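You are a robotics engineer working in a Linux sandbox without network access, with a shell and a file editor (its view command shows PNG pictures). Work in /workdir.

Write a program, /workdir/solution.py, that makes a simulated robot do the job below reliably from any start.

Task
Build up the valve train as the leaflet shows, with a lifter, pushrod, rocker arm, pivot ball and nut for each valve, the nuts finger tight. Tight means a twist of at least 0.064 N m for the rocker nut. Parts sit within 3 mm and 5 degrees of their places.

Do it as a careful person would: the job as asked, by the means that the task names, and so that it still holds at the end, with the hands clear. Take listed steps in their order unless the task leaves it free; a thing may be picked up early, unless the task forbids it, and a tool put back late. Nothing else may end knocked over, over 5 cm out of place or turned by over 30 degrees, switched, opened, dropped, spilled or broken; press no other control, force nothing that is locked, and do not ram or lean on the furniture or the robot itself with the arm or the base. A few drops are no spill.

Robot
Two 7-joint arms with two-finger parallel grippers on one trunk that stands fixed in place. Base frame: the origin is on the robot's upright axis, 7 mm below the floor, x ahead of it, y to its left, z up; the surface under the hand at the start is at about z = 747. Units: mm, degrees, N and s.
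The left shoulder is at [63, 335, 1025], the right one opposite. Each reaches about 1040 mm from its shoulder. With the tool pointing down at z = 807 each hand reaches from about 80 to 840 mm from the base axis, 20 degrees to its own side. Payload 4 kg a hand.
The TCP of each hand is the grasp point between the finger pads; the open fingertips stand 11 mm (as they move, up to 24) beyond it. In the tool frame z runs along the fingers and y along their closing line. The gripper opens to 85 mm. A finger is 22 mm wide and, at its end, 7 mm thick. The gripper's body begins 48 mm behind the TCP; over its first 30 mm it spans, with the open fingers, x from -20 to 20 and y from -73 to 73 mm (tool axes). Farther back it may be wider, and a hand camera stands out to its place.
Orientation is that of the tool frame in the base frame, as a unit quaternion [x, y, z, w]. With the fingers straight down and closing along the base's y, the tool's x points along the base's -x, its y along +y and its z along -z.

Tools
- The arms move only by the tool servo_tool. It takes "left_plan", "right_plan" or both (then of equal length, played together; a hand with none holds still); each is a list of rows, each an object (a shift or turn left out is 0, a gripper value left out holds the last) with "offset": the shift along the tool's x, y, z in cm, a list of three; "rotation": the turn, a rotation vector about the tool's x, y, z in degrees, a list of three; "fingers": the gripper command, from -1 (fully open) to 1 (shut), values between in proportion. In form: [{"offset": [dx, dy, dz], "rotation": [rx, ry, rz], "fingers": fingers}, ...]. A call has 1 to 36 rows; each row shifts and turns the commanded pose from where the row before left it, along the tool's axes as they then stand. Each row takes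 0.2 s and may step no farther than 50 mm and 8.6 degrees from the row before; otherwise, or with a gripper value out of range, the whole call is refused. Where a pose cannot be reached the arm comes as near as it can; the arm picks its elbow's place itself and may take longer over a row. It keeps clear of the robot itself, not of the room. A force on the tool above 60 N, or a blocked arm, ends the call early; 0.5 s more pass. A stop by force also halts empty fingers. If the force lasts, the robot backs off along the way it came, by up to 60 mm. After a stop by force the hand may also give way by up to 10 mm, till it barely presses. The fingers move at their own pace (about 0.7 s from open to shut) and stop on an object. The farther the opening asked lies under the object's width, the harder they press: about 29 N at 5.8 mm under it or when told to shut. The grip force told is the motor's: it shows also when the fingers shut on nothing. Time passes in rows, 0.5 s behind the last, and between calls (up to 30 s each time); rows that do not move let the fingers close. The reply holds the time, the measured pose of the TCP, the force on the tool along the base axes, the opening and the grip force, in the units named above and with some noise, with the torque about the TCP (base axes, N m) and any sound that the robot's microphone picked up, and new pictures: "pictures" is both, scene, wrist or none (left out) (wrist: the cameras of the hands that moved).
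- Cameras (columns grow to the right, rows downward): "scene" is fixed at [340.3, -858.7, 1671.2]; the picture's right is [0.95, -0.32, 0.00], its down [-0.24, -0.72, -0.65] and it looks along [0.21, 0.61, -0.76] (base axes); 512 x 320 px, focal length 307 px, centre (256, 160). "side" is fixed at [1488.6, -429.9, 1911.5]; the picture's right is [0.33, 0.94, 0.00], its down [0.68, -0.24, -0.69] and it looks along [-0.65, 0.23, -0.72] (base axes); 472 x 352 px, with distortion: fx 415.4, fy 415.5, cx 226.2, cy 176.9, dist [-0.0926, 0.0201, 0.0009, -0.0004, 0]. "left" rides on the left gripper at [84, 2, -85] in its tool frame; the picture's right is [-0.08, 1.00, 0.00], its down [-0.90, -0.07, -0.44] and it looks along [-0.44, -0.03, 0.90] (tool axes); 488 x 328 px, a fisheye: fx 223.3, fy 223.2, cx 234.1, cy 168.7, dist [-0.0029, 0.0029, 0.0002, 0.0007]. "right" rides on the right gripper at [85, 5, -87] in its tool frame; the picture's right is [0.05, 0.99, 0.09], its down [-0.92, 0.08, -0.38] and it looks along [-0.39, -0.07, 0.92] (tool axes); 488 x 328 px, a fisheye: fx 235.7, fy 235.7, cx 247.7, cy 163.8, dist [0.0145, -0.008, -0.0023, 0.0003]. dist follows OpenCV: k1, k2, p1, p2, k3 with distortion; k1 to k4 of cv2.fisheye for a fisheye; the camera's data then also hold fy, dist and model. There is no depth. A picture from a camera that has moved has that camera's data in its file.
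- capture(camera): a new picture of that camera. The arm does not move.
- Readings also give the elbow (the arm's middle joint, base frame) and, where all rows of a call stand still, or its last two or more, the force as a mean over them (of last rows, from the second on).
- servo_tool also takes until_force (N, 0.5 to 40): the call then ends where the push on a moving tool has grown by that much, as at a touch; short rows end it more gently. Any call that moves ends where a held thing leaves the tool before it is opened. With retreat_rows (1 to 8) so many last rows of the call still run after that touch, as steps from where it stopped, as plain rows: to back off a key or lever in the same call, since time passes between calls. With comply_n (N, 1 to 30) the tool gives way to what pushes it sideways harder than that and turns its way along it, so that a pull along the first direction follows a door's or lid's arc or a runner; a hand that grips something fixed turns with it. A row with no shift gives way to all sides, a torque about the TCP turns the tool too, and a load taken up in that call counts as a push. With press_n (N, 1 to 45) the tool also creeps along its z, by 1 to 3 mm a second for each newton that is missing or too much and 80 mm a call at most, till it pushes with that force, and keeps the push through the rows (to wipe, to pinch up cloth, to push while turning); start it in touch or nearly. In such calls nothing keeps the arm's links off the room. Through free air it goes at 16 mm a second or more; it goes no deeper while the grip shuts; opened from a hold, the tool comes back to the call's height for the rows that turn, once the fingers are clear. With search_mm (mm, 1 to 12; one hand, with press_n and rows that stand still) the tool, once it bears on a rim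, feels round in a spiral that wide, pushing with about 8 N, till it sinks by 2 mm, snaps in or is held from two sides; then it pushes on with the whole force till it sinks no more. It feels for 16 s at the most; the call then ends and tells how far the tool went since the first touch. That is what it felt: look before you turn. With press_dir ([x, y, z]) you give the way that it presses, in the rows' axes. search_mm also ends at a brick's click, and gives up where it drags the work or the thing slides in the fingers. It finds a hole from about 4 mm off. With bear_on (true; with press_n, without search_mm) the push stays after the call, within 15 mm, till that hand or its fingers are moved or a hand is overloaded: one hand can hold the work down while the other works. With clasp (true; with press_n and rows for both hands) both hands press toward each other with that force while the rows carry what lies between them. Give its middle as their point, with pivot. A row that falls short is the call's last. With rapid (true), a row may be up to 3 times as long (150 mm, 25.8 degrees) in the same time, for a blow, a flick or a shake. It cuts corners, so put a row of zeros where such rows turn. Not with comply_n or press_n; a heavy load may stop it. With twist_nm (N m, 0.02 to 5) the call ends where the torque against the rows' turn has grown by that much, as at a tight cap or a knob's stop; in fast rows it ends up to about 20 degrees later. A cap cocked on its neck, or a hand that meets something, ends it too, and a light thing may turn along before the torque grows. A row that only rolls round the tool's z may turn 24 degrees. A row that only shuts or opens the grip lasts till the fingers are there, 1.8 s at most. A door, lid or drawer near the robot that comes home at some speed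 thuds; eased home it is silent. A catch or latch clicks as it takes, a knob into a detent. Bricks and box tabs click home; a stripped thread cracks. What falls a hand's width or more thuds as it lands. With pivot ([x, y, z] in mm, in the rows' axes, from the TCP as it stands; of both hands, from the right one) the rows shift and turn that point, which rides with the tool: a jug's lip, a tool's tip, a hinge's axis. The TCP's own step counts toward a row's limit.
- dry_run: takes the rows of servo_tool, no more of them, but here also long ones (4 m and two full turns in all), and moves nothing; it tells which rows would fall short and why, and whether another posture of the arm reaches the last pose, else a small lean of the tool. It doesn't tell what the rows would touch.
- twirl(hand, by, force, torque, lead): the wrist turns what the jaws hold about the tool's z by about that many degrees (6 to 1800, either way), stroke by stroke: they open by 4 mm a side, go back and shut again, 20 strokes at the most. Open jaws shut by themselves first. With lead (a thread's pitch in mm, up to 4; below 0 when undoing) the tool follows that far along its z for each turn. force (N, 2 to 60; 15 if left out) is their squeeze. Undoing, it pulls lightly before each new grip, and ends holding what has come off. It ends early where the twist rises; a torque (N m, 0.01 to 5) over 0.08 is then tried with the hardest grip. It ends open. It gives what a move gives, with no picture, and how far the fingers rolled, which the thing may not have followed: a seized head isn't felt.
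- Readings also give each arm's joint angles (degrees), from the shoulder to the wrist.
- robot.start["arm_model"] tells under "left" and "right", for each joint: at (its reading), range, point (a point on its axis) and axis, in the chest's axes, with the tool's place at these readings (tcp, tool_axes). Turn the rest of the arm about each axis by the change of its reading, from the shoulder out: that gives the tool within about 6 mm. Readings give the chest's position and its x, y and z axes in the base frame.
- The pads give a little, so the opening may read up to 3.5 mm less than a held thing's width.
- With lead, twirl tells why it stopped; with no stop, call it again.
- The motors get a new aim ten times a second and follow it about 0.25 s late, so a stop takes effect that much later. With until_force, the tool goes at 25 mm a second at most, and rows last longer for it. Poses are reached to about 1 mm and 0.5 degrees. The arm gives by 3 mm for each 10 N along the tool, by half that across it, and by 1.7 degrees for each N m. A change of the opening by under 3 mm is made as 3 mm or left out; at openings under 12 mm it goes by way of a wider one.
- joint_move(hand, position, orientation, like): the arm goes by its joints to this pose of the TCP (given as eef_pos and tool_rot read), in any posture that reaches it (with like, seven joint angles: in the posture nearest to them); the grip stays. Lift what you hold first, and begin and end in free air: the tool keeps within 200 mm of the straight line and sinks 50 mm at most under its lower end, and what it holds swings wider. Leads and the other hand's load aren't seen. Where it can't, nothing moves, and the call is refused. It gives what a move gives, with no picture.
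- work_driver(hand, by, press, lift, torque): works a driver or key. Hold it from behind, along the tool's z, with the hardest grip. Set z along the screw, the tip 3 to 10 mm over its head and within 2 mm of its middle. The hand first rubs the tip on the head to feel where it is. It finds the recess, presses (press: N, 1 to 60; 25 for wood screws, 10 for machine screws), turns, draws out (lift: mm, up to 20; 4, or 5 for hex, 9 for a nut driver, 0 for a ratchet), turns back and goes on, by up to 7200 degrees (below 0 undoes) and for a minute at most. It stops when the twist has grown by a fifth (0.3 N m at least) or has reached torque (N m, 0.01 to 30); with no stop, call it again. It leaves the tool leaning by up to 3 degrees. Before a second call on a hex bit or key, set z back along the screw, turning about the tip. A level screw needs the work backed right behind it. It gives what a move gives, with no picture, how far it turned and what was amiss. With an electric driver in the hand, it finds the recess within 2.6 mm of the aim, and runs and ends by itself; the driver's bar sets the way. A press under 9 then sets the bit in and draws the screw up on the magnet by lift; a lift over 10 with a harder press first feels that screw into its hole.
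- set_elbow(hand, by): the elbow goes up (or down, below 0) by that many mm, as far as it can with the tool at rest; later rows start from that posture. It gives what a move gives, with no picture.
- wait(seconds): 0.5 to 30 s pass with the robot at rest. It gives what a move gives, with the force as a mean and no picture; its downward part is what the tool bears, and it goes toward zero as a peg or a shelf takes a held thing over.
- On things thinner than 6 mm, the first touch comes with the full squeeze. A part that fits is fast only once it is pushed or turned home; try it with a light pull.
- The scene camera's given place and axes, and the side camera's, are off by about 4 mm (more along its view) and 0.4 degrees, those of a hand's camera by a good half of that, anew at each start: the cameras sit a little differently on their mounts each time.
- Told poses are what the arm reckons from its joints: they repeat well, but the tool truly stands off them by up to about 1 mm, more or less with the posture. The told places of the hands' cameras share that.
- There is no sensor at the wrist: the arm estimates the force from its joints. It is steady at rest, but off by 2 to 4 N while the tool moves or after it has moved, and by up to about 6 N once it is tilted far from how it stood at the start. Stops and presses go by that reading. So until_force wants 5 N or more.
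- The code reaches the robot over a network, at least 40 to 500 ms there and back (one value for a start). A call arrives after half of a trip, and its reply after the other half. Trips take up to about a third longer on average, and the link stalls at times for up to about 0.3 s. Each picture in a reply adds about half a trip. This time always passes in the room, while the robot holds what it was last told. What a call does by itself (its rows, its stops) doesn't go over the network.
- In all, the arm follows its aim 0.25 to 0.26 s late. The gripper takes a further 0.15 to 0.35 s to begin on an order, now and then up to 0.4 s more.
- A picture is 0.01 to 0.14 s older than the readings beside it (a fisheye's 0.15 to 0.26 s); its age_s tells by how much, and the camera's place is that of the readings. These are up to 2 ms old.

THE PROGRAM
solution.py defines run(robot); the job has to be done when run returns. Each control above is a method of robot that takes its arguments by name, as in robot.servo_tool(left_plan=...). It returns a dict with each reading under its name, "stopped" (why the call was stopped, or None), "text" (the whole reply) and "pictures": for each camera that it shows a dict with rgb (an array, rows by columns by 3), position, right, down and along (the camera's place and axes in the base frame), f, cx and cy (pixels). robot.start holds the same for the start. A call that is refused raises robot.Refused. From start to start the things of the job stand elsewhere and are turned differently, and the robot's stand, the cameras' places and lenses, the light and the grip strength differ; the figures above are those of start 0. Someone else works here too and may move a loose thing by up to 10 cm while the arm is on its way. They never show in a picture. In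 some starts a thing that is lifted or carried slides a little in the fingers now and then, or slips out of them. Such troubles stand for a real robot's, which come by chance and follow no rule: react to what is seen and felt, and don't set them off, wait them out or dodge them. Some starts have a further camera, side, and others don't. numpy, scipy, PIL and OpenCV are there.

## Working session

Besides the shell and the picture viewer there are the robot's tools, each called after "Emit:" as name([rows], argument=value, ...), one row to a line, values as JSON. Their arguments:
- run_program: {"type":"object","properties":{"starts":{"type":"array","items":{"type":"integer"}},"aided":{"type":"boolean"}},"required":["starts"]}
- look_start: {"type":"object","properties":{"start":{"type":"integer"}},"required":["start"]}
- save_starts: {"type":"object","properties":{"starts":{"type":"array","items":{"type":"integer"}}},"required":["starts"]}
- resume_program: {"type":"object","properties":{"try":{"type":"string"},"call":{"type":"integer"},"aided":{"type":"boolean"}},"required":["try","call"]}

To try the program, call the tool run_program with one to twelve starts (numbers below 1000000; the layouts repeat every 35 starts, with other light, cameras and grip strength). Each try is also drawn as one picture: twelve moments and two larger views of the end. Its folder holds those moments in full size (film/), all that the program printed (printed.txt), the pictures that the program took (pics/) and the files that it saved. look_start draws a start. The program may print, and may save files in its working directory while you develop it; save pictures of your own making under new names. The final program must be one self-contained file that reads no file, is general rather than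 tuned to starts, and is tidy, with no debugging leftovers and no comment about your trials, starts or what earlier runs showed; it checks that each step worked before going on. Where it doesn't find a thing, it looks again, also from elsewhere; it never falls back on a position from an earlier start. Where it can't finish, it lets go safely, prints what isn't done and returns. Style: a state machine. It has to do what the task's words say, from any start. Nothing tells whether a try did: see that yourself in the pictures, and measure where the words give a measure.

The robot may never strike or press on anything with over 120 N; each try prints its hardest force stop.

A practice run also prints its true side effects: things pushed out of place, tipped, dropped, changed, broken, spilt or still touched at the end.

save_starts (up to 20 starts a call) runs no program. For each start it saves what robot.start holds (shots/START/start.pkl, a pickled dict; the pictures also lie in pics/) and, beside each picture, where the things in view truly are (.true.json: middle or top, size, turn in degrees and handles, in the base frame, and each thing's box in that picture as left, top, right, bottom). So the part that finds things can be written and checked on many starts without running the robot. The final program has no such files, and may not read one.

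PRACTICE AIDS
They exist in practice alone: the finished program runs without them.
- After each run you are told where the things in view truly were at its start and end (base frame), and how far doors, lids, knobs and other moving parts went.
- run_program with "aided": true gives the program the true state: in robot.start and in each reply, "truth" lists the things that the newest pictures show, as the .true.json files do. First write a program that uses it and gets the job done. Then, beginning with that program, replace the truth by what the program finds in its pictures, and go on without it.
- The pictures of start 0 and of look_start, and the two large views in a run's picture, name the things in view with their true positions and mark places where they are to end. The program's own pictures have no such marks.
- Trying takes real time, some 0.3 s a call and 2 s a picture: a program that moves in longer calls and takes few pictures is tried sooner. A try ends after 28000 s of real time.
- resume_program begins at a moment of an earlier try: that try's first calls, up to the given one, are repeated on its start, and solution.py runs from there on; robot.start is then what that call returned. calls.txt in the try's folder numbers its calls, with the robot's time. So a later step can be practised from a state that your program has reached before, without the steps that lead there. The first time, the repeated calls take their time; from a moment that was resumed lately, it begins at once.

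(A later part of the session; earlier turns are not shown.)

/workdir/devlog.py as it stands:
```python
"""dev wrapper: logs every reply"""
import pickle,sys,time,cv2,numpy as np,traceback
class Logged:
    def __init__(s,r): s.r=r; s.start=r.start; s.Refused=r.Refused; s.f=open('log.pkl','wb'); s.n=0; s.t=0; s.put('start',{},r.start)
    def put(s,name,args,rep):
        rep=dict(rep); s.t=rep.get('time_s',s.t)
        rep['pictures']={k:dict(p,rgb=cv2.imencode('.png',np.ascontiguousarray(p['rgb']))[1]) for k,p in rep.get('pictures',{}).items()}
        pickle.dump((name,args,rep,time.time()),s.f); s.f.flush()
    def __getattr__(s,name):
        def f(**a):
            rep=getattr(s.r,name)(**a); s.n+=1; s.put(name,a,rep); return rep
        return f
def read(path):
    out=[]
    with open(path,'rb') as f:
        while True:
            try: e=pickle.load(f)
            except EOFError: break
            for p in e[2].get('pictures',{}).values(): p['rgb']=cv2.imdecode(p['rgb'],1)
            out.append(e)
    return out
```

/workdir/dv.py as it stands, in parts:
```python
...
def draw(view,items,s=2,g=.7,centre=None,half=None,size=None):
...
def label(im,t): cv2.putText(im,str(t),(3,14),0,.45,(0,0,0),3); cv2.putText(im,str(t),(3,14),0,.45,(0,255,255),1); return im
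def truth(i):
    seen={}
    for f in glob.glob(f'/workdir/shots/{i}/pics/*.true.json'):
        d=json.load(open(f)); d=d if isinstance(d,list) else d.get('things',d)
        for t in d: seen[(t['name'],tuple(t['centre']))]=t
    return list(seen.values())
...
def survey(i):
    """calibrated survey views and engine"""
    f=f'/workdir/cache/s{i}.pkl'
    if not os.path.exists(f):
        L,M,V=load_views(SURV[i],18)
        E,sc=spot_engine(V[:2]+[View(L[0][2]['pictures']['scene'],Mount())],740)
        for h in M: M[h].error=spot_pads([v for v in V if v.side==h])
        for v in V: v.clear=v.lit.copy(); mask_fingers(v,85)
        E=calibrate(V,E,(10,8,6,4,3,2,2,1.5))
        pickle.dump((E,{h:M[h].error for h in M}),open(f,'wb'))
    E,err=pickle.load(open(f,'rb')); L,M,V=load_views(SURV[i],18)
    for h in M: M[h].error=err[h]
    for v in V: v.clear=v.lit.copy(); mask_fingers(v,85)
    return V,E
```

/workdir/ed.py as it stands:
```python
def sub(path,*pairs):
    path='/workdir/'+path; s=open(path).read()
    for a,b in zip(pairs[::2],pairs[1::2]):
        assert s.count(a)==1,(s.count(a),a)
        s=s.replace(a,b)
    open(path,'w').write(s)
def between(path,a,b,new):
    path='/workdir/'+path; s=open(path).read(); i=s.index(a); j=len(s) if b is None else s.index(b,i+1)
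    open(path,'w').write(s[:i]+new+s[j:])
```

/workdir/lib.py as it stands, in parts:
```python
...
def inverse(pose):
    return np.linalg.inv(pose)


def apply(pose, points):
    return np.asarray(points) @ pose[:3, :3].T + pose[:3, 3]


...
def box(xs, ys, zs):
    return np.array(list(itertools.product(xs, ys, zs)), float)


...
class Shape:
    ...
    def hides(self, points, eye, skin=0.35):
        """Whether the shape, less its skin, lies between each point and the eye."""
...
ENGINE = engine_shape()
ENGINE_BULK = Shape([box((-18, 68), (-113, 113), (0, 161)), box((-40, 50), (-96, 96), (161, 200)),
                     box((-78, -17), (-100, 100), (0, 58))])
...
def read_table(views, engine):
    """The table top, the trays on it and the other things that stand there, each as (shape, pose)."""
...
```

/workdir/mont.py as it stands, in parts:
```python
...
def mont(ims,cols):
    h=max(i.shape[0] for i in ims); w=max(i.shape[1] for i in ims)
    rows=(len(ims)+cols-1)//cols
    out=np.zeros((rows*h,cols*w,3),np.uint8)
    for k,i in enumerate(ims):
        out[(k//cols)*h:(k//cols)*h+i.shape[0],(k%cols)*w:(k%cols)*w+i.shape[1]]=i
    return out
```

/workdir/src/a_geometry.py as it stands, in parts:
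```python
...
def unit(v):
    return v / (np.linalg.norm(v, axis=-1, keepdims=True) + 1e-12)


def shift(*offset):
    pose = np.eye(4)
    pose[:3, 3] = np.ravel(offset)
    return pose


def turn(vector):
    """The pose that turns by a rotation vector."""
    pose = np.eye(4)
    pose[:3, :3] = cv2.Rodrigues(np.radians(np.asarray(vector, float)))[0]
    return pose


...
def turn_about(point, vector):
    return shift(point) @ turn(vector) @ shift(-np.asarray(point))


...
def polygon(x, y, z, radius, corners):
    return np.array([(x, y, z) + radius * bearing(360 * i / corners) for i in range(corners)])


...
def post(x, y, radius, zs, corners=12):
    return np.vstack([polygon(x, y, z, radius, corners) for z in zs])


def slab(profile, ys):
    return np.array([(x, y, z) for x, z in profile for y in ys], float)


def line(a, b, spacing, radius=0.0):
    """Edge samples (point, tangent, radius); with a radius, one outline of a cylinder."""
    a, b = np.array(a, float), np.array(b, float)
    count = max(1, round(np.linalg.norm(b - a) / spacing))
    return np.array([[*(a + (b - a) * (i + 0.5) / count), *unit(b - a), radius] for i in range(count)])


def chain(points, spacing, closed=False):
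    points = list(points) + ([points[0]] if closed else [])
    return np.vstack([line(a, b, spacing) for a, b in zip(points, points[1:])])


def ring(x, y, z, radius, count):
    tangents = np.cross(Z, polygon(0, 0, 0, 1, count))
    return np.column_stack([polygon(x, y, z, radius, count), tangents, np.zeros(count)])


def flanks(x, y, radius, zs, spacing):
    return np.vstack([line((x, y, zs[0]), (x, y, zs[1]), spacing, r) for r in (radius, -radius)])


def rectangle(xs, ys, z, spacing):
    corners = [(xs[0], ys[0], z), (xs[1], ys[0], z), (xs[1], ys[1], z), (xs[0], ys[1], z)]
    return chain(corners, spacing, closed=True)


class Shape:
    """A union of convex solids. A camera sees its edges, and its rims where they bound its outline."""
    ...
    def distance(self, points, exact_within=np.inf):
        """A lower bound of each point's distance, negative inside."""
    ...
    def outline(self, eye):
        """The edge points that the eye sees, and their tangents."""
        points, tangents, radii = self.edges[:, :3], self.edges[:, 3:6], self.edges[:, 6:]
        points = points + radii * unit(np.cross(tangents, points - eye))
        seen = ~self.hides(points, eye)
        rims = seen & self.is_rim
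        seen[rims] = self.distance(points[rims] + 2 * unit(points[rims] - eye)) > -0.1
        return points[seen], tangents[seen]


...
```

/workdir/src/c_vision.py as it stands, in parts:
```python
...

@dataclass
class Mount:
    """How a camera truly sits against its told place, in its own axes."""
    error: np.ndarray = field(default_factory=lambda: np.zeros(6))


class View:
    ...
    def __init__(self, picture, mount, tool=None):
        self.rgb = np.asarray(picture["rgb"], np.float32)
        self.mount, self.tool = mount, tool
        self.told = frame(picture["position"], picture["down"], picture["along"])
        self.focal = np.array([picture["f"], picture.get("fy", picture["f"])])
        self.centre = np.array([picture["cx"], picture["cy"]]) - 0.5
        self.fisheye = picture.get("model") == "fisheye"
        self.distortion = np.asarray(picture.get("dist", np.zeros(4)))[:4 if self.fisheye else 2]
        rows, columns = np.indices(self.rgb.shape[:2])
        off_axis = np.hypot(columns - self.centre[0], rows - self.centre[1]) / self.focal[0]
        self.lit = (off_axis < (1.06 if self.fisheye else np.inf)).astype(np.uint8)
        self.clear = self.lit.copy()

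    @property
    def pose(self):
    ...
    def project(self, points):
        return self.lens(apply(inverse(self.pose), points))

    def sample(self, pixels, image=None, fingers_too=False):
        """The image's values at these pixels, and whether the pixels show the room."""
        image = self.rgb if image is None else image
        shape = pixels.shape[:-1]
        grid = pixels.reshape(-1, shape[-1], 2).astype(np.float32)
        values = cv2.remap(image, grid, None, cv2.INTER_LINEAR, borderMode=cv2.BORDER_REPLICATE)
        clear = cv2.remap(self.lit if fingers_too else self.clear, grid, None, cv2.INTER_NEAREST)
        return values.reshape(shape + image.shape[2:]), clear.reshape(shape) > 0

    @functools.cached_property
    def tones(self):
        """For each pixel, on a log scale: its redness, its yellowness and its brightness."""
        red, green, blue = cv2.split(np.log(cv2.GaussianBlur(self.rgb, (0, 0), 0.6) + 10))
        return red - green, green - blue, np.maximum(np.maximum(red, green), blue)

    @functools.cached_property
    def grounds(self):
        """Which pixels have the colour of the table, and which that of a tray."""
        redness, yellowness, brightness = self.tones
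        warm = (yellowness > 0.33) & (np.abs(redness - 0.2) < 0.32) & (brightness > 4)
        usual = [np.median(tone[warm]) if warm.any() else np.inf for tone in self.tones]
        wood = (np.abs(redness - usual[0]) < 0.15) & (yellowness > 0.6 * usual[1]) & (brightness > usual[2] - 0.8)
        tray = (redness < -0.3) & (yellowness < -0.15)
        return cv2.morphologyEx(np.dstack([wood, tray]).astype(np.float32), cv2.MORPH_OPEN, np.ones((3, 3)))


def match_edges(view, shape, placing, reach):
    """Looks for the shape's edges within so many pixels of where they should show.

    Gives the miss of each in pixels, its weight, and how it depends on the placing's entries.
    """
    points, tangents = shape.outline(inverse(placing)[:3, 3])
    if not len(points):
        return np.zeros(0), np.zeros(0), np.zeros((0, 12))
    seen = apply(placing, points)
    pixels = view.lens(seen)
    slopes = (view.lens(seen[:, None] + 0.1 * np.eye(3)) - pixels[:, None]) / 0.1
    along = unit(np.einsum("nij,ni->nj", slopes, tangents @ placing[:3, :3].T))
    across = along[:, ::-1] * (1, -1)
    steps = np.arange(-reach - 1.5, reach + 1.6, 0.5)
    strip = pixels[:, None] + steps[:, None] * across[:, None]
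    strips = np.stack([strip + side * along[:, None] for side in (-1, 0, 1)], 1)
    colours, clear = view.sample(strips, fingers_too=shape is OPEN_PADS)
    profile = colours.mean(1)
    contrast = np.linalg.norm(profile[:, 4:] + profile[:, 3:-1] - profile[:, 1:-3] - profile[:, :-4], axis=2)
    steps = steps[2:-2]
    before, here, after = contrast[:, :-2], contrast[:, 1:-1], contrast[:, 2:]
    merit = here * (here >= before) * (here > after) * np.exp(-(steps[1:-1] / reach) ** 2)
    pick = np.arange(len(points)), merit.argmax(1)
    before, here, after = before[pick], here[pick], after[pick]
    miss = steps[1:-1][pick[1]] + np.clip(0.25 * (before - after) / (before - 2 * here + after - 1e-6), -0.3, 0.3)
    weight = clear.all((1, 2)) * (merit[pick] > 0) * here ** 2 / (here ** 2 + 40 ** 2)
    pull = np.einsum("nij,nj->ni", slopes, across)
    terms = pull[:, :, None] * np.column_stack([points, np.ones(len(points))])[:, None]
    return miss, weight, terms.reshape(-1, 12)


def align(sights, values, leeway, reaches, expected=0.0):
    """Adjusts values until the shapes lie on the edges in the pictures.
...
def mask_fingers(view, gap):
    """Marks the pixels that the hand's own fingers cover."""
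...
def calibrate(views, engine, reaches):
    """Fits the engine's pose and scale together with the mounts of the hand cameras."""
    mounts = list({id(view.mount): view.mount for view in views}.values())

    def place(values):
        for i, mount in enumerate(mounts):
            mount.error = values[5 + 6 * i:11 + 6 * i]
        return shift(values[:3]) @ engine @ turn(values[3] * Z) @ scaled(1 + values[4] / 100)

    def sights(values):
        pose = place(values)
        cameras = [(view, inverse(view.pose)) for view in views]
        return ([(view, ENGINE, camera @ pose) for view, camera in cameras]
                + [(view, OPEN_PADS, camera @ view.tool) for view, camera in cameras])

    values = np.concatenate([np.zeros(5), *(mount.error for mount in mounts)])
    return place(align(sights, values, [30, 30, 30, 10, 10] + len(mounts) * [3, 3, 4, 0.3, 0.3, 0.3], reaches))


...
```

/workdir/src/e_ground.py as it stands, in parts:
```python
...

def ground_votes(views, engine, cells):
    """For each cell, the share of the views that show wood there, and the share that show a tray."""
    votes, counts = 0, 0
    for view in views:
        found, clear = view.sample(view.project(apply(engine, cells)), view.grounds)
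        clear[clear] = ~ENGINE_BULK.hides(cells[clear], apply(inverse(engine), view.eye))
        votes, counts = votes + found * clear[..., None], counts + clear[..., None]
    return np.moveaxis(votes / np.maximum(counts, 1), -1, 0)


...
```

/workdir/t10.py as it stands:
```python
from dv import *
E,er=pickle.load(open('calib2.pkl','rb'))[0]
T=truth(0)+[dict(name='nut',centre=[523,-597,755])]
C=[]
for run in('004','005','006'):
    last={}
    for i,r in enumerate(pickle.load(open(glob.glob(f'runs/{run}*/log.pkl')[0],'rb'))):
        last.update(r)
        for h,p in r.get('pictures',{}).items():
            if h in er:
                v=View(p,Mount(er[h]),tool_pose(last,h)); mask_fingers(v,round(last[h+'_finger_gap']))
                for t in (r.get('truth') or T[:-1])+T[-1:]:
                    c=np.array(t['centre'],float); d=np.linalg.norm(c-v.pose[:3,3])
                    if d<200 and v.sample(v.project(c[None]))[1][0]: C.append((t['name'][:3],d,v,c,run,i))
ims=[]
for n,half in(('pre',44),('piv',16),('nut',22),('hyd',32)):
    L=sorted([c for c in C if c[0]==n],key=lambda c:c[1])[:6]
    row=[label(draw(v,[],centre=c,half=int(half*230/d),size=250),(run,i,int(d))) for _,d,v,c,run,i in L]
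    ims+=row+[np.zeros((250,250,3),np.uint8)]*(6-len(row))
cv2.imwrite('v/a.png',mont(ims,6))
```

View /workdir/v/a.png

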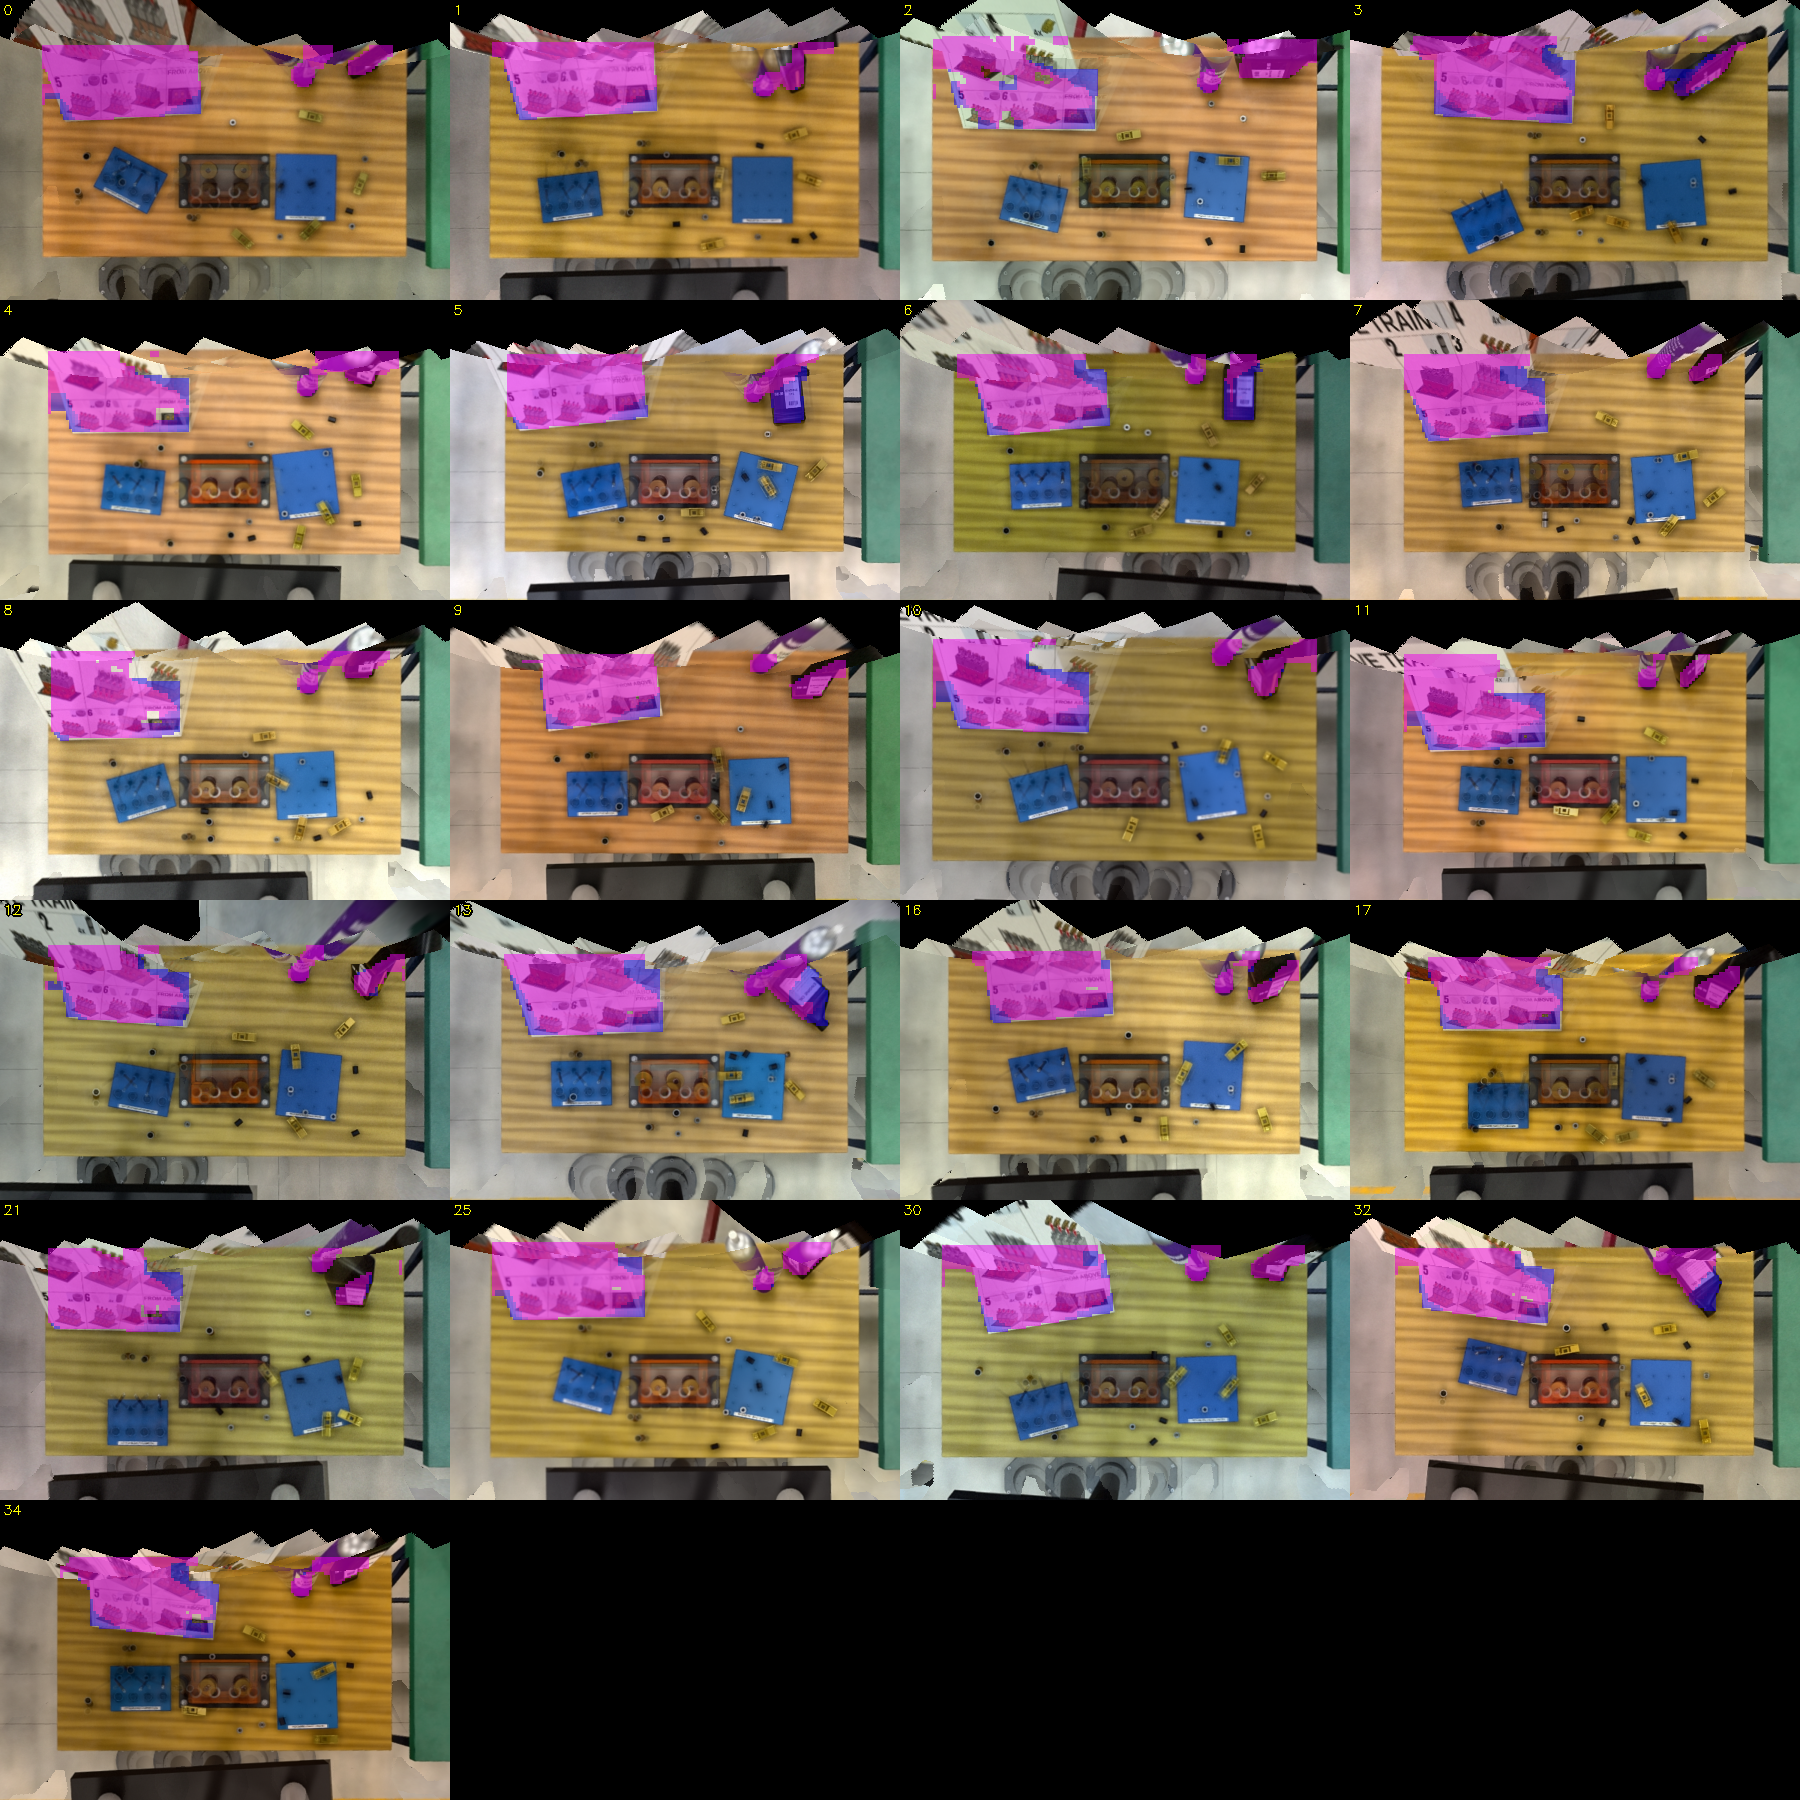

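```bash
cd /workdir && python - <<'E'
from ed import *
between('src/c_vision.py','    @functools.cached_property\n    def tones','def match_edges','''    @functools.cached_property
    def tones(self):
        """For each pixel, on a log scale: its redness, its yellowness and its brightness."""
        red, green, blue = cv2.split(np.log(cv2.GaussianBlur(self.rgb, (0, 0), 0.6) + 10))
        return cv2.merge([red - green, green - blue, np.maximum(np.maximum(red, green), blue)])

    @functools.cached_property
    def grounds(self):
        """Which pixels have the colour of the table, and which that of a tray."""
        (redness, yellowness, brightness), usual = cv2.split(self.tones), self.mount.wood
        wood = (np.abs(redness - usual[0]) < 0.12) & (yellowness > 0.6 * usual[1]) & (brightness > usual[2] - 0.8)
        tray = (redness < -0.3) & (yellowness < -0.15)
        return cv2.morphologyEx(np.dstack([wood, tray]).astype(np.float32), cv2.MORPH_OPEN, np.ones((3, 3)))

    @functools.cached_property
    def finishes(self):
        """How much each pixel looks like black oxide, like steel and like yellow zinc, from 0 to 1."""
        (redness, yellowness, brightness), usual = cv2.split(self.tones), self.mount.wood
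        darkness = np.float32(usual[2]) - brightness
        black = ramp(darkness, 0.6, 1.4)
        steel = ramp(np.hypot(redness - 0.05, yellowness - 0.05), 0.45, 0.15) * ramp(darkness, 1.2, 0.7)
        zinc = ramp(np.abs(redness - 0.15), 0.4, 0.2) * ramp(yellowness, 0.2, 0.5) * ramp(darkness, 1.6, 1.1)
        return cv2.merge([black, steel, zinc])

    @functools.cached_property
    def grain(self):
        """The direction across the edge at each pixel, its angle doubled; near unit length at a clear edge."""
        shade = np.log(cv2.GaussianBlur(self.rgb, (0, 0), 0.7) + 25)
        shade = 2 * shade - shade.mean(2, keepdims=True)
        du, dv = (cv2.Scharr(shade, -1, *order, scale=1 / 32) for order in ((1, 0), (0, 1)))
        uu, uv, vv = (du * du).mean(2), (du * dv).mean(2), (dv * dv).mean(2)
        return cv2.merge([uu - vv, 2 * uv]) / (uu + vv + 0.04 ** 2)[..., None]


''')
sub('src/c_vision.py','''    """How a camera truly sits against its told place, in its own axes."""
    error: np.ndarray = field(default_factory=lambda: np.zeros(6))
''','''    """How a camera truly sits against its told place, in its own axes, and how it sees the table's colour."""
    error: np.ndarray = field(default_factory=lambda: np.zeros(6))
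    wood: tuple = (0.2, 0.6, 5.2)
''','''@dataclass
class Mount''','''def ramp(values, none, full):
    return np.clip((values - none) / (full - none), 0, 1)


@dataclass(eq=False)
class Mount''','list({id(view.mount): view.mount for view in views}.values())','list(dict.fromkeys(view.mount for view in views))')
sub('src/e_ground.py','def ground_votes','''def learn_wood(views, engine):
    """Notes the colour that the table near the engine has in each camera."""
    points = apply(engine, box((-200, -170, -140, 115, 140), range(-300, 301, 20), (0,)))
    for mount in {view.mount for view in views}:
        samples = [view.sample(view.project(points), view.tones) for view in views if view.mount is mount]
        mount.wood = np.median(np.vstack([tones[clear] for tones, clear in samples]), axis=0)


def ground_votes''')
sub('dv.py','''    for v in V: v.clear=v.lit.copy(); mask_fingers(v,85)
    return V,E''','''    for v in V: v.clear=v.lit.copy(); mask_fingers(v,85)
    learn_wood(V,E)
    return V,E''')
E
cat > t14.py <<'E'
from dv import *
ims=[]
for i,c in((7,(493,-47,761)),(2,(616,-234,739)),(11,(458,-177,752)),(13,(769,-405,746)),(17,(318,-368,743)),(32,(469,-179,757))):
    V,E=survey(i); p=np.array(c,float); vs=[v for v in V if v.sample(v.project(p)[None,None])[1].all() and not ENGINE.hides(apply(inverse(E),p[None]),apply(inverse(E),v.eye))[0]]
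    for v in (sorted(vs,key=lambda v:np.linalg.norm(v.eye-p))*2)[:5]: ims.append(label(draw(v,[],centre=p,half=20,size=192,g=1),i))
a=mont(ims,10)
v=V[5]; g=v.grain; hsv=np.dstack([(np.degrees(np.arctan2(g[...,1],g[...,0]))%360)/2,np.full(g.shape[:2],255),255*np.linalg.norm(g,axis=2)]).astype(np.uint8)
v2=survey(34)[0][3]; g=v2.grain; hsv2=np.dstack([(np.degrees(np.arctan2(g[...,1],g[...,0]))%360)/2,np.full(g.shape[:2],255),255*np.linalg.norm(g,axis=2)]).astype(np.uint8)
b=mont([cv2.cvtColor(hsv,cv2.COLOR_HSV2BGR),(v.finishes*255).astype(np.uint8),cv2.cvtColor(hsv2,cv2.COLOR_HSV2BGR),(v2.finishes*255).astype(np.uint8)],4)
cv2.imwrite('v/b.png',np.vstack([a,b[:,:1920]]))
E
python t14.py; python t10.py
```

```text
(no output)
```

View /workdir/v/b.png

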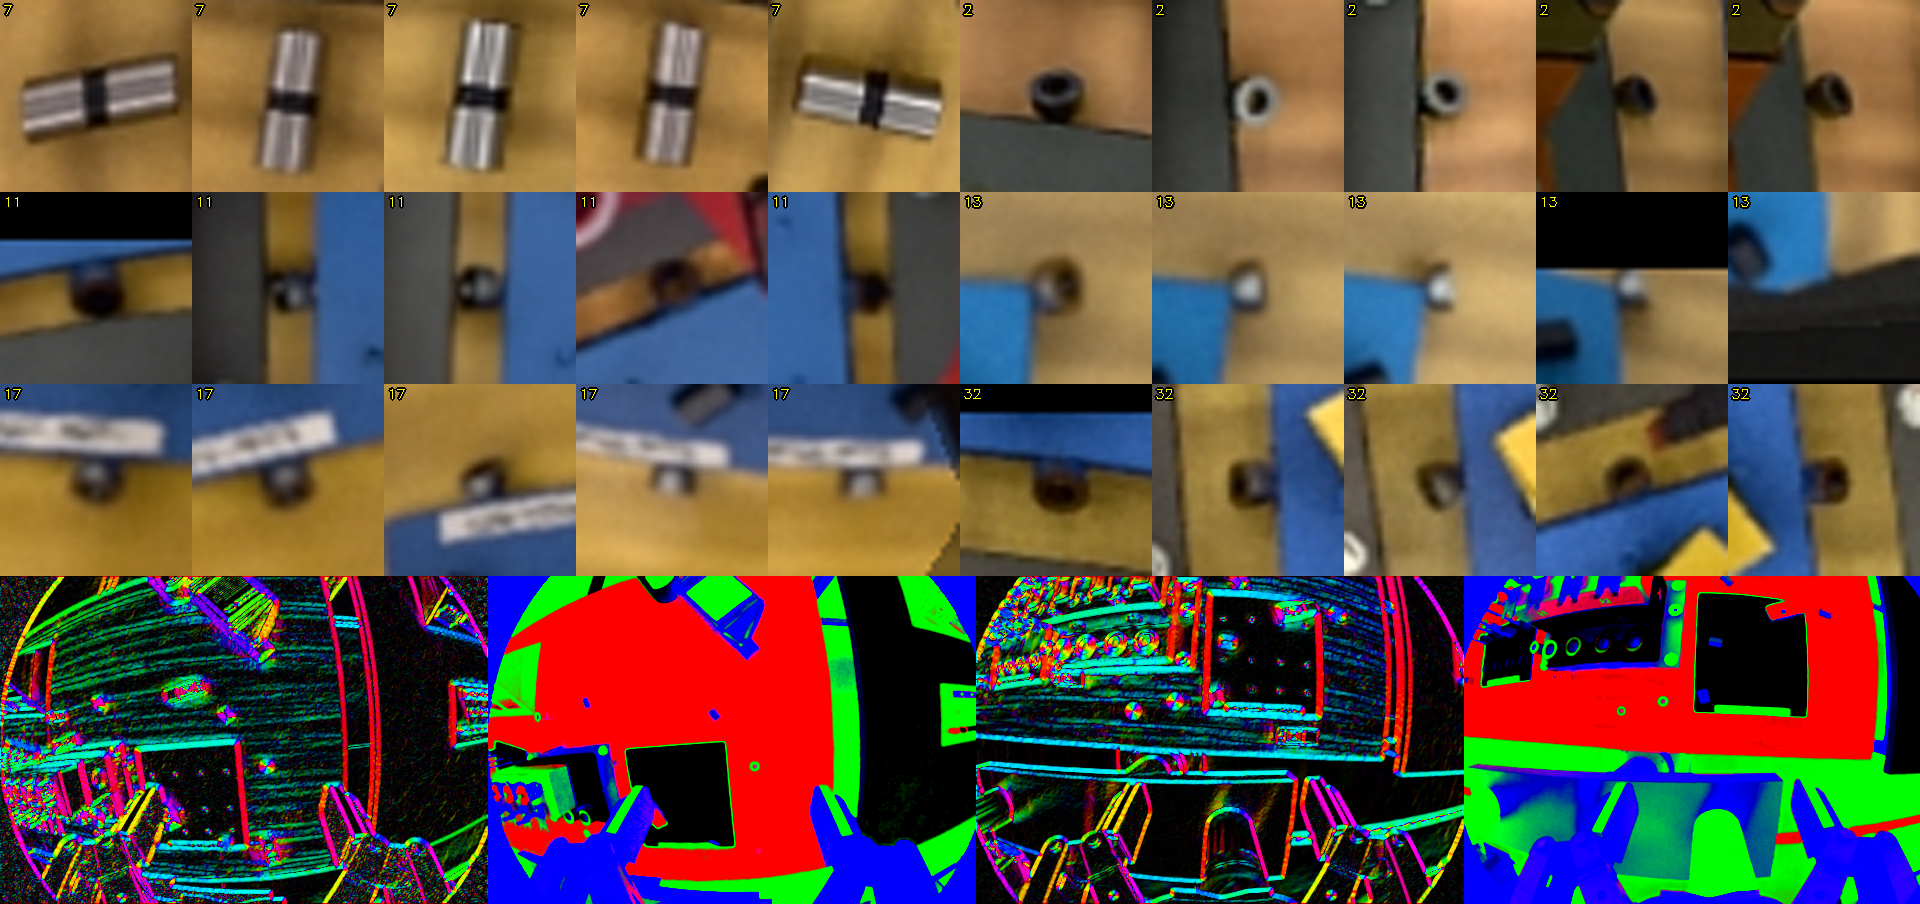

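View /workdir/v/a.png

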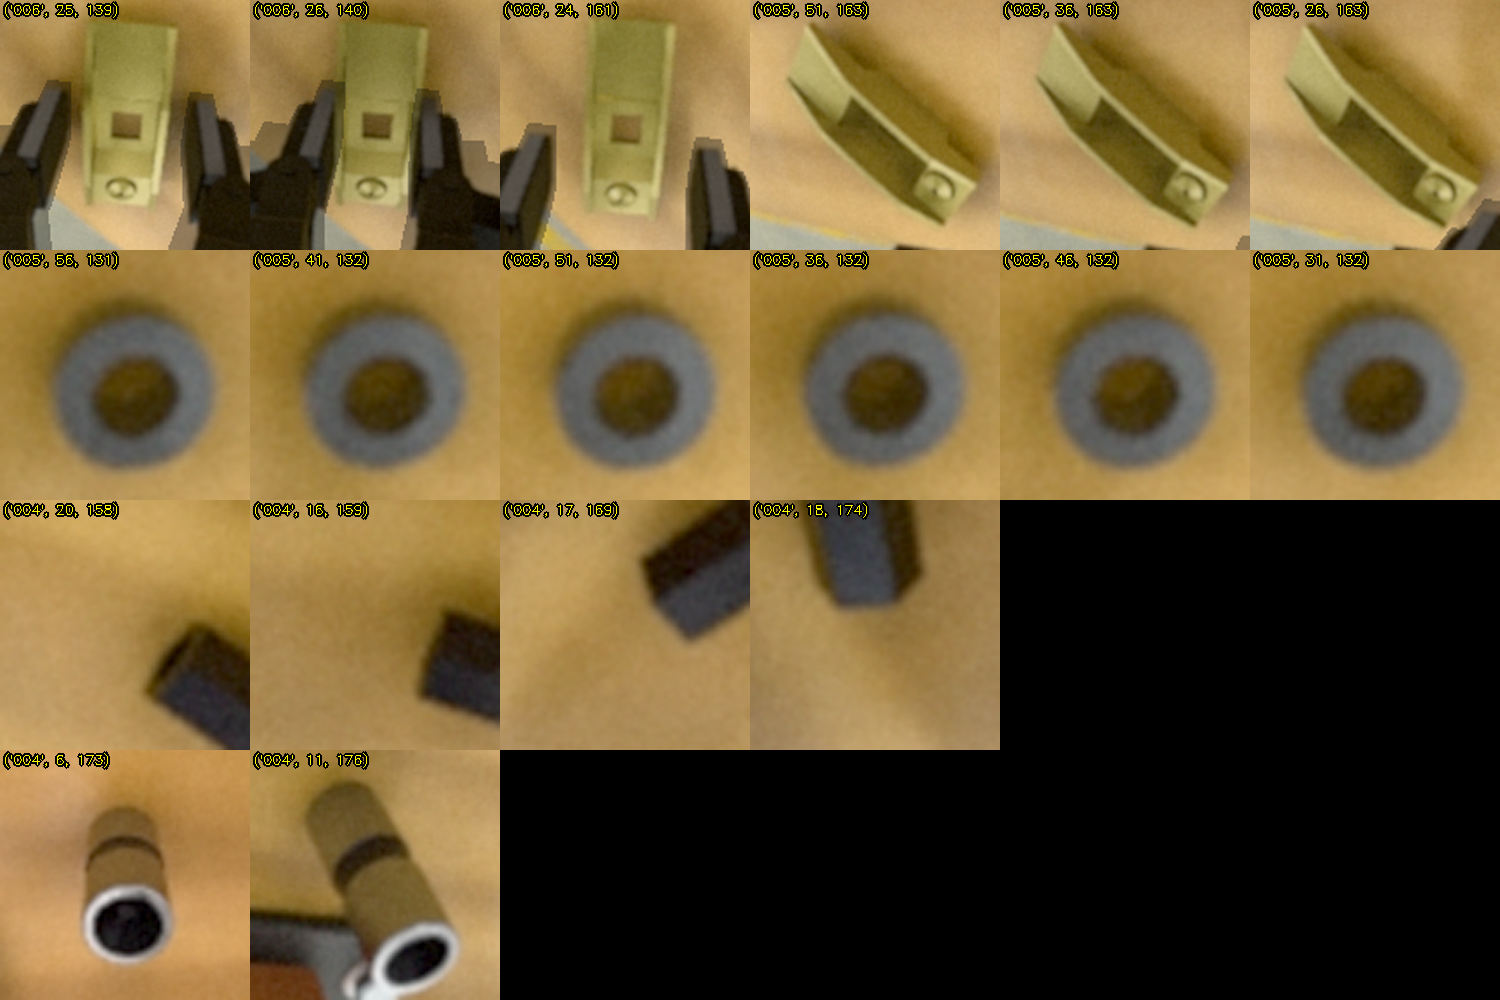

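```bash
cd /workdir && python - <<'E'
from ed import *
sub('src/a_geometry.py','''        seen = ~self.hides(points, eye)
        rims = seen & self.is_rim
        seen[rims] = self.distance(points[rims] + 2 * unit(points[rims] - eye)) > -0.1
''','''        seen = ~self.hides(points, eye)
        rims = points[seen & self.is_rim]
        here, behind = self.distance(np.vstack([rims, rims + 2 * unit(rims - eye)])).reshape(2, -1)
        seen[seen & self.is_rim] = (here < 0.5) & (behind > np.minimum(here, 0) - 0.1)
''')
sub('src/c_vision.py','''        self.clear = self.lit.copy()
''','''        self.clear = self.lit.copy()
        self.screens = []
''','''    def sample(self, pixels''','''    def unscreened(self, points):
        """Whether no known thing stands between each point and the camera."""
        free, eye = np.ones(len(points), bool), self.eye
        for shape, pose in self.screens if len(points) else ():
            ends = apply(inverse(pose), np.vstack([points, eye]))
            if (ends.min(0) < shape.high).all() and (ends.max(0) > shape.low).all():
                free &= ~shape.hides(ends[:-1], ends[-1])
        return free

    def sample(self, pixels''',
'''    weight = clear.all((1, 2)) * (merit[pick] > 0) * here ** 2 / (here ** 2 + 40 ** 2)
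''','''    shown = clear.all((1, 2)) & view.unscreened(apply(view.pose, seen))
    weight = shown * (merit[pick] > 0) * here ** 2 / (here ** 2 + 40 ** 2)
''')
E
cat > src/f_parts.py <<'E'
# ---------------------------------------------------------------------------- the parts

BLACK, STEEL, ZINC = np.eye(3)


@dataclass(eq=False)
class Kind:
    """A sort of part. Its frame lies at its middle, with z up as it sits in the engine."""
    name: str
    shape: Shape
    spots: np.ndarray
    rests: list


@dataclass(eq=False)
class Part:
    kind: Kind
    pose: np.ndarray
    score: float = 0.0

    @property
    def centre(self):
        return self.pose[:3, 3]


def spots(points, normals, finish):
    """Points with the finish that they show toward their normal, or to all sides if it is zero."""
    return np.hstack([np.broadcast_to(values, (len(points), 3)) for values in (points, normals, finish)])


def rests(tilt, headings, span=360):
    """A way to lie on level ground, as its turns."""
    return [turn(span * i / headings * Z) @ turn(tilt) for i in range(headings)]


def lifter_kind():
    radius, top = 10.75, 25.15
    edges = [ring(0, 0, top, radius, 20), ring(0, 0, top, 7.9, 16), flanks(0, 0, radius, (-top, top), 6),
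             ring(0, 0, -top, radius, 14), ring(0, 0, -3.3, radius, 10), ring(0, 0, 3.3, radius, 10)]
    around = polygon(0, 0, 0, 1, 8)
    marks = [spots(4 * around + top * Z, Z, BLACK), spots(9.3 * around + top * Z, Z, STEEL),
             spots(6 * around - top * Z, -Z, STEEL), spots(radius * around, around, BLACK),
             *(spots(radius * around + z * Z, around, STEEL) for z in (-14, 14))]
    return Kind("lifter", Shape([post(0, 0, radius, (-top, top), 24)], edges), np.vstack(marks),
                [rests(0 * Y, 1), rests(90 * Y, 24), rests(180 * Y, 1)])


def pushrod_kind():
    radius, top = 3.95, 70.4
    solid = np.vstack([post(0, 0, radius, (3 - top, top - 3)), post(0, 0, 1.5, (-top, top))])
    ends = [np.hstack([np.tile((top - radius) * end * Z, (8, 1)), polygon(0, 0, 0, 1, 8), np.full((8, 1), radius)])
            for end in (-1, 1)]
    shape = Shape([solid], [flanks(0, 0, radius, (8 - top, top - 8), 7)], ends)
    return Kind("pushrod", shape, spots(box((0,), (0,), range(-25, 56, 10)), 0, BLACK),
                [rests(0 * Y, 1), rests(90 * Y, 36, 180)])


def rocker_kind():
    half, wall = 13.15, 10.85
    ridge = [(-38.8, 3.6), (-20.2, 9.1), (13.2, 9.1), (38.8, 3.6)]
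    belly = [(-23.8, -1.5), (-19.2, -9.1), (8.1, -9.1), (12.7, -1.5)]
    solids = [box((-19.2, 8.1), (-half, half), (-9.1, -6.8)), box((-38.8, -22), (-half, half), (-1.5, 2)),
              box((11, 38.8), (-half, half), (-1.5, 2)), post(-29.8, 0, 5, (2, 6), 8)]
    edges = [line((x, -wall, 2), (x, wall, 2), 3.5) for x in (-38.8, -22, 11, 38.8)]
    edges += [rectangle((-11.6, 0.5), (-5.6, 5.6), -6.8, 4), ring(-29.8, 0, 2.5, 5.5, 8)]
    rims = []
    for side in (1, -1):
        ys = (side * wall, side * half)
        solids += [slab(ridge + [(-38.8, -1.5), (38.8, -1.5)], ys), slab(belly, ys)]
        edges.append(chain(slab(ridge, ys[1:]), 4.5))
        rims.append(chain(slab([(-38.8, -1.5), *belly, (38.8, -1.5)], ys[1:]), 6))
    marks = spots(box((-34, -26, 16, 24, 33), (-7, 7), (2,)), 0, ZINC)
    return Kind("rocker arm", Shape(solids, edges, rims), marks,
                [rests(0 * X, 36), rests(180 * X, 36), rests(90 * X, 36), rests(-90 * X, 36)])


def ball_kind():
    radius, top, equator, bore = 9.75, 5.55, 2.75, 5.15
    rings = [polygon(0, 0, z, np.sqrt(radius ** 2 - min(z - equator, 0) ** 2), 16)
             for z in (top, equator, 0, -2.2, -4, -top)]
    round_side = np.hstack([np.tile(equator * Z, (26, 1)), Shape.BEVELS, np.full((26, 1), radius)])
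    edges = [ring(0, 0, top, radius, 20), ring(0, 0, top, bore, 12), ring(0, 0, -top, bore, 12)]
    marks = [spots(polygon(0, 0, top, 7.5, 8), Z, STEEL), spots(polygon(0, 0, -3.5, 7.5, 8), -Z, STEEL + BLACK)]
    return Kind("pivot ball", Shape([np.vstack(rings)], edges, [round_side]), np.vstack(marks),
                [rests(0 * Y, 1), rests(50 * Y, 8), rests(90 * Y, 8), rests(180 * Y, 1)])


def nut_kind():
    top = 12.2
    corners = apply(turn(30 * Z), polygon(0, 0, 0, 9.35, 6))
    rims = [line(corner - top * Z, corner + top * Z, 3) for corner in corners]
    rims += [chain(corners + z * Z, 3, closed=True) for z in (-top, top)]
    marks = [spots(0.6 * corners + z * Z, 0, BLACK) for z in (-8, 8)]
    return Kind("nut", Shape([np.vstack([corners - top * Z, corners + top * Z])], rims=rims), np.vstack(marks),
                [rests(90 * Y, 9, 180), rests(0 * Y, 3, 60)])


KINDS = LIFTER, PUSHROD, ROCKER, BALL, NUT = lifter_kind(), pushrod_kind(), rocker_kind(), ball_kind(), nut_kind()
E
cat > src/g_finding.py <<'E'
# ---------------------------------------------------------------------------- finding parts


def evidence(view, kind, pose, offsets):
    """How well the edges and the finish of a part fit the picture at each offset, and how much of it shows."""
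    eye = apply(inverse(pose), view.eye)
    points, tangents = kind.shape.outline(eye)
    along = unit(view.project(apply(pose, points + tangents)) - view.project(apply(pose, points)))
    across = np.column_stack([along[:, 1] ** 2 - along[:, 0] ** 2, -2 * along.prod(1)])
    grain, shown = view.sample(view.project(apply(pose, points) + offsets[:, None]), view.grain)
    if len(offsets) == 1:
        shown &= view.unscreened(apply(pose, points) + offsets)
    else:
        shown &= view.unscreened(apply(pose, points).mean(0) + 8 * Z + offsets)[:, None]
    edges = ((grain * across).sum(2) * shown).sum(1) / (shown.sum(1) + 1)
    marks, normals, finishes = np.split(kind.spots, 3, axis=1)
    facing = np.where(normals.any(1), ramp(normals @ unit(eye), 0.6, 0.9), 1)
    found, clear = view.sample(view.project(apply(pose, marks) + offsets[:, None]), view.finishes)
    finish = (np.minimum((found * finishes).sum(2), 1) * clear @ facing + 0.2) / (clear @ facing + 0.5)
    return edges, finish, shown.mean(1) ** 3 * (300 / np.linalg.norm(eye)) ** 3


def likeness(views, kind, pose, offsets=np.zeros((1, 3)), parts=False):
    edges, finish, weights = np.moveaxis([evidence(view, kind, pose, offsets) for view in views], 1, 0)
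    weights = weights / (weights.sum(0) + 0.08)
    if parts:
        return (edges * weights).sum(0)[0], (finish * weights).sum(0)[0]
    return (edges * weights).sum(0) * (0.4 + 0.6 * (finish * weights).sum(0))


def best_views(views, points, count):
    """The nearest views that show the points."""
    def merit(view):
        shown = view.sample(view.project(points))[1]
        shown[shown] = view.unscreened(points[shown])
        return shown.mean() / np.linalg.norm(view.eye - points.mean(0)) ** 2

    rated = sorted(((merit(view), i) for i, view in enumerate(views)), reverse=True)
    return [views[i] for value, i in rated[:count] if value > 0]


def refine(views, part, reaches, leeway=(5, 5, 3, 8, 8, 20)):
    """The part, moved onto its edges in the pictures."""
    def place(values):
        return shift(values[:3]) @ turn_about(part.centre, values[3:]) @ part.pose

    def sights(values):
        pose = place(values)
        return [(view, part.kind.shape, camera @ pose) for view, camera in zip(views, cameras)]

    cameras = [inverse(view.pose) for view in views]
    pose = place(align(sights, np.zeros(6), leeway, reaches))
    return Part(part.kind, pose, likeness(views, part.kind, pose)[0])


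def busy_cells(views, cells):
    """The cells of the ground near which most views show edges in more than one direction."""
    total, weights = 0, 1e-3
    for view in views:
        values, shown = view.sample(view.project(cells + 8 * Z), view.bustle)
        shown[shown] = ~ENGINE_BULK.hides(*(apply(inverse(view.screens[0][1]), p) for p in (cells[shown] + 8 * Z, view.eye)))
        weight = shown * (300 / np.linalg.norm(cells - view.eye, axis=-1)) ** 4
        total, weights = total + weight * np.minimum(values, 0.25), weights + weight
    return total / weights
E
python - <<'E'
from ed import *
sub('src/c_vision.py','''0.04 ** 2)[..., None]
''','''0.04 ** 2)[..., None]

    @functools.cached_property
    def bustle(self):
        """How much edges of unlike direction meet about each pixel."""
        strength = cv2.GaussianBlur(np.linalg.norm(self.grain, axis=2), (0, 0), 4)
        return strength - np.linalg.norm(cv2.GaussianBlur(self.grain, (0, 0), 4), axis=2)
''')
E
cat > t13.py <<'E'
from dv import *
ims=[]
for i in (0,1,2,6,11,13,17,32,34):
    V,E=survey(i); top,trays,(R,_)=read_table(V,E)
    for v in V: v.screens=[(ENGINE,E),*trays]
    g=np.stack(np.meshgrid(np.arange(-260.0,300,4),np.arange(-600,600,4),0,indexing='ij'),-1)[:,:,0]
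    t=time.time(); b=busy_cells(V,apply(E,g)); print(i,round(time.time()-t,1),[(b>x).sum() for x in(.1,.15,.2)],[(n,np.sort([busy_cells(V,np.array([[t['centre'][:2]+[t['foot_top_z'][0]]]],float))[0,0] for t in truth(i) if n in t['name']])[:1]) for n in('lift','push','arm','ball')])
    im=cv2.applyColorMap((b*1000).astype(np.uint8),cv2.COLORMAP_JET)
    ims.append(label(cv2.resize(im[::-1,::-1],None,fx=2,fy=2),i))
cv2.imwrite('v/a.png',mont(ims,3))
E
python t13.py
```

```text
0 0.6 [np.int64(17823), np.int64(10356), np.int64(6010)] [('lift', array([0.24])), ('push', array([0.24])), ('arm', array([0.23])), ('ball', array([0.25]))]
1 0.6 [np.int64(20519), np.int64(12631), np.int64(7254)] [('lift', array([0.25])), ('push', array([0.25])), ('arm', array([0.25])), ('ball', array([0.25]))]
2 0.6 [np.int64(13629), np.int64(9406), np.int64(5846)] [('lift', array([0.25])), ('push', array([0.23])), ('arm', array([0.24])), ('ball', array([0.25]))]
6 0.5 [np.int64(21514), np.int64(12014), np.int64(6139)] [('lift', array([0.25])), ('push', array([0.24])), ('arm', array([0.24])), ('ball', array([0.25]))]
11 0.5 [np.int64(16193), np.int64(10147), np.int64(6106)] [('lift', array([0.23])), ('push', array([0.24])), ('arm', array([0.23])), ('ball', array([0.25]))]
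13 0.5 [np.int64(15535), np.int64(9308), np.int64(5443)] [('lift', array([0.25])), ('push', array([0.25])), ('arm', array([0.24])), ('ball', array([0.25]))]
17 0.6 [np.int64(22076), np.int64(12820), np.int64(6794)] [('lift', array([0.24])), ('push', array([0.22])), ('arm', array([0.23])), ('ball', array([0.25]))]
32 0.6 [np.int64(16884), np.int64(10373), np.int64(6126)] [('lift', array([0.25])), ('push', array([0.25])), ('arm', array([0.23])), ('ball', array([0.25]))]
34 0.6 [np.int64(18601), np.int64(10890), np.int64(5627)] [('lift', array([0.25])), ('push', array([0.24])), ('arm', array([0.24])), ('ball', array([0.25]))]
```

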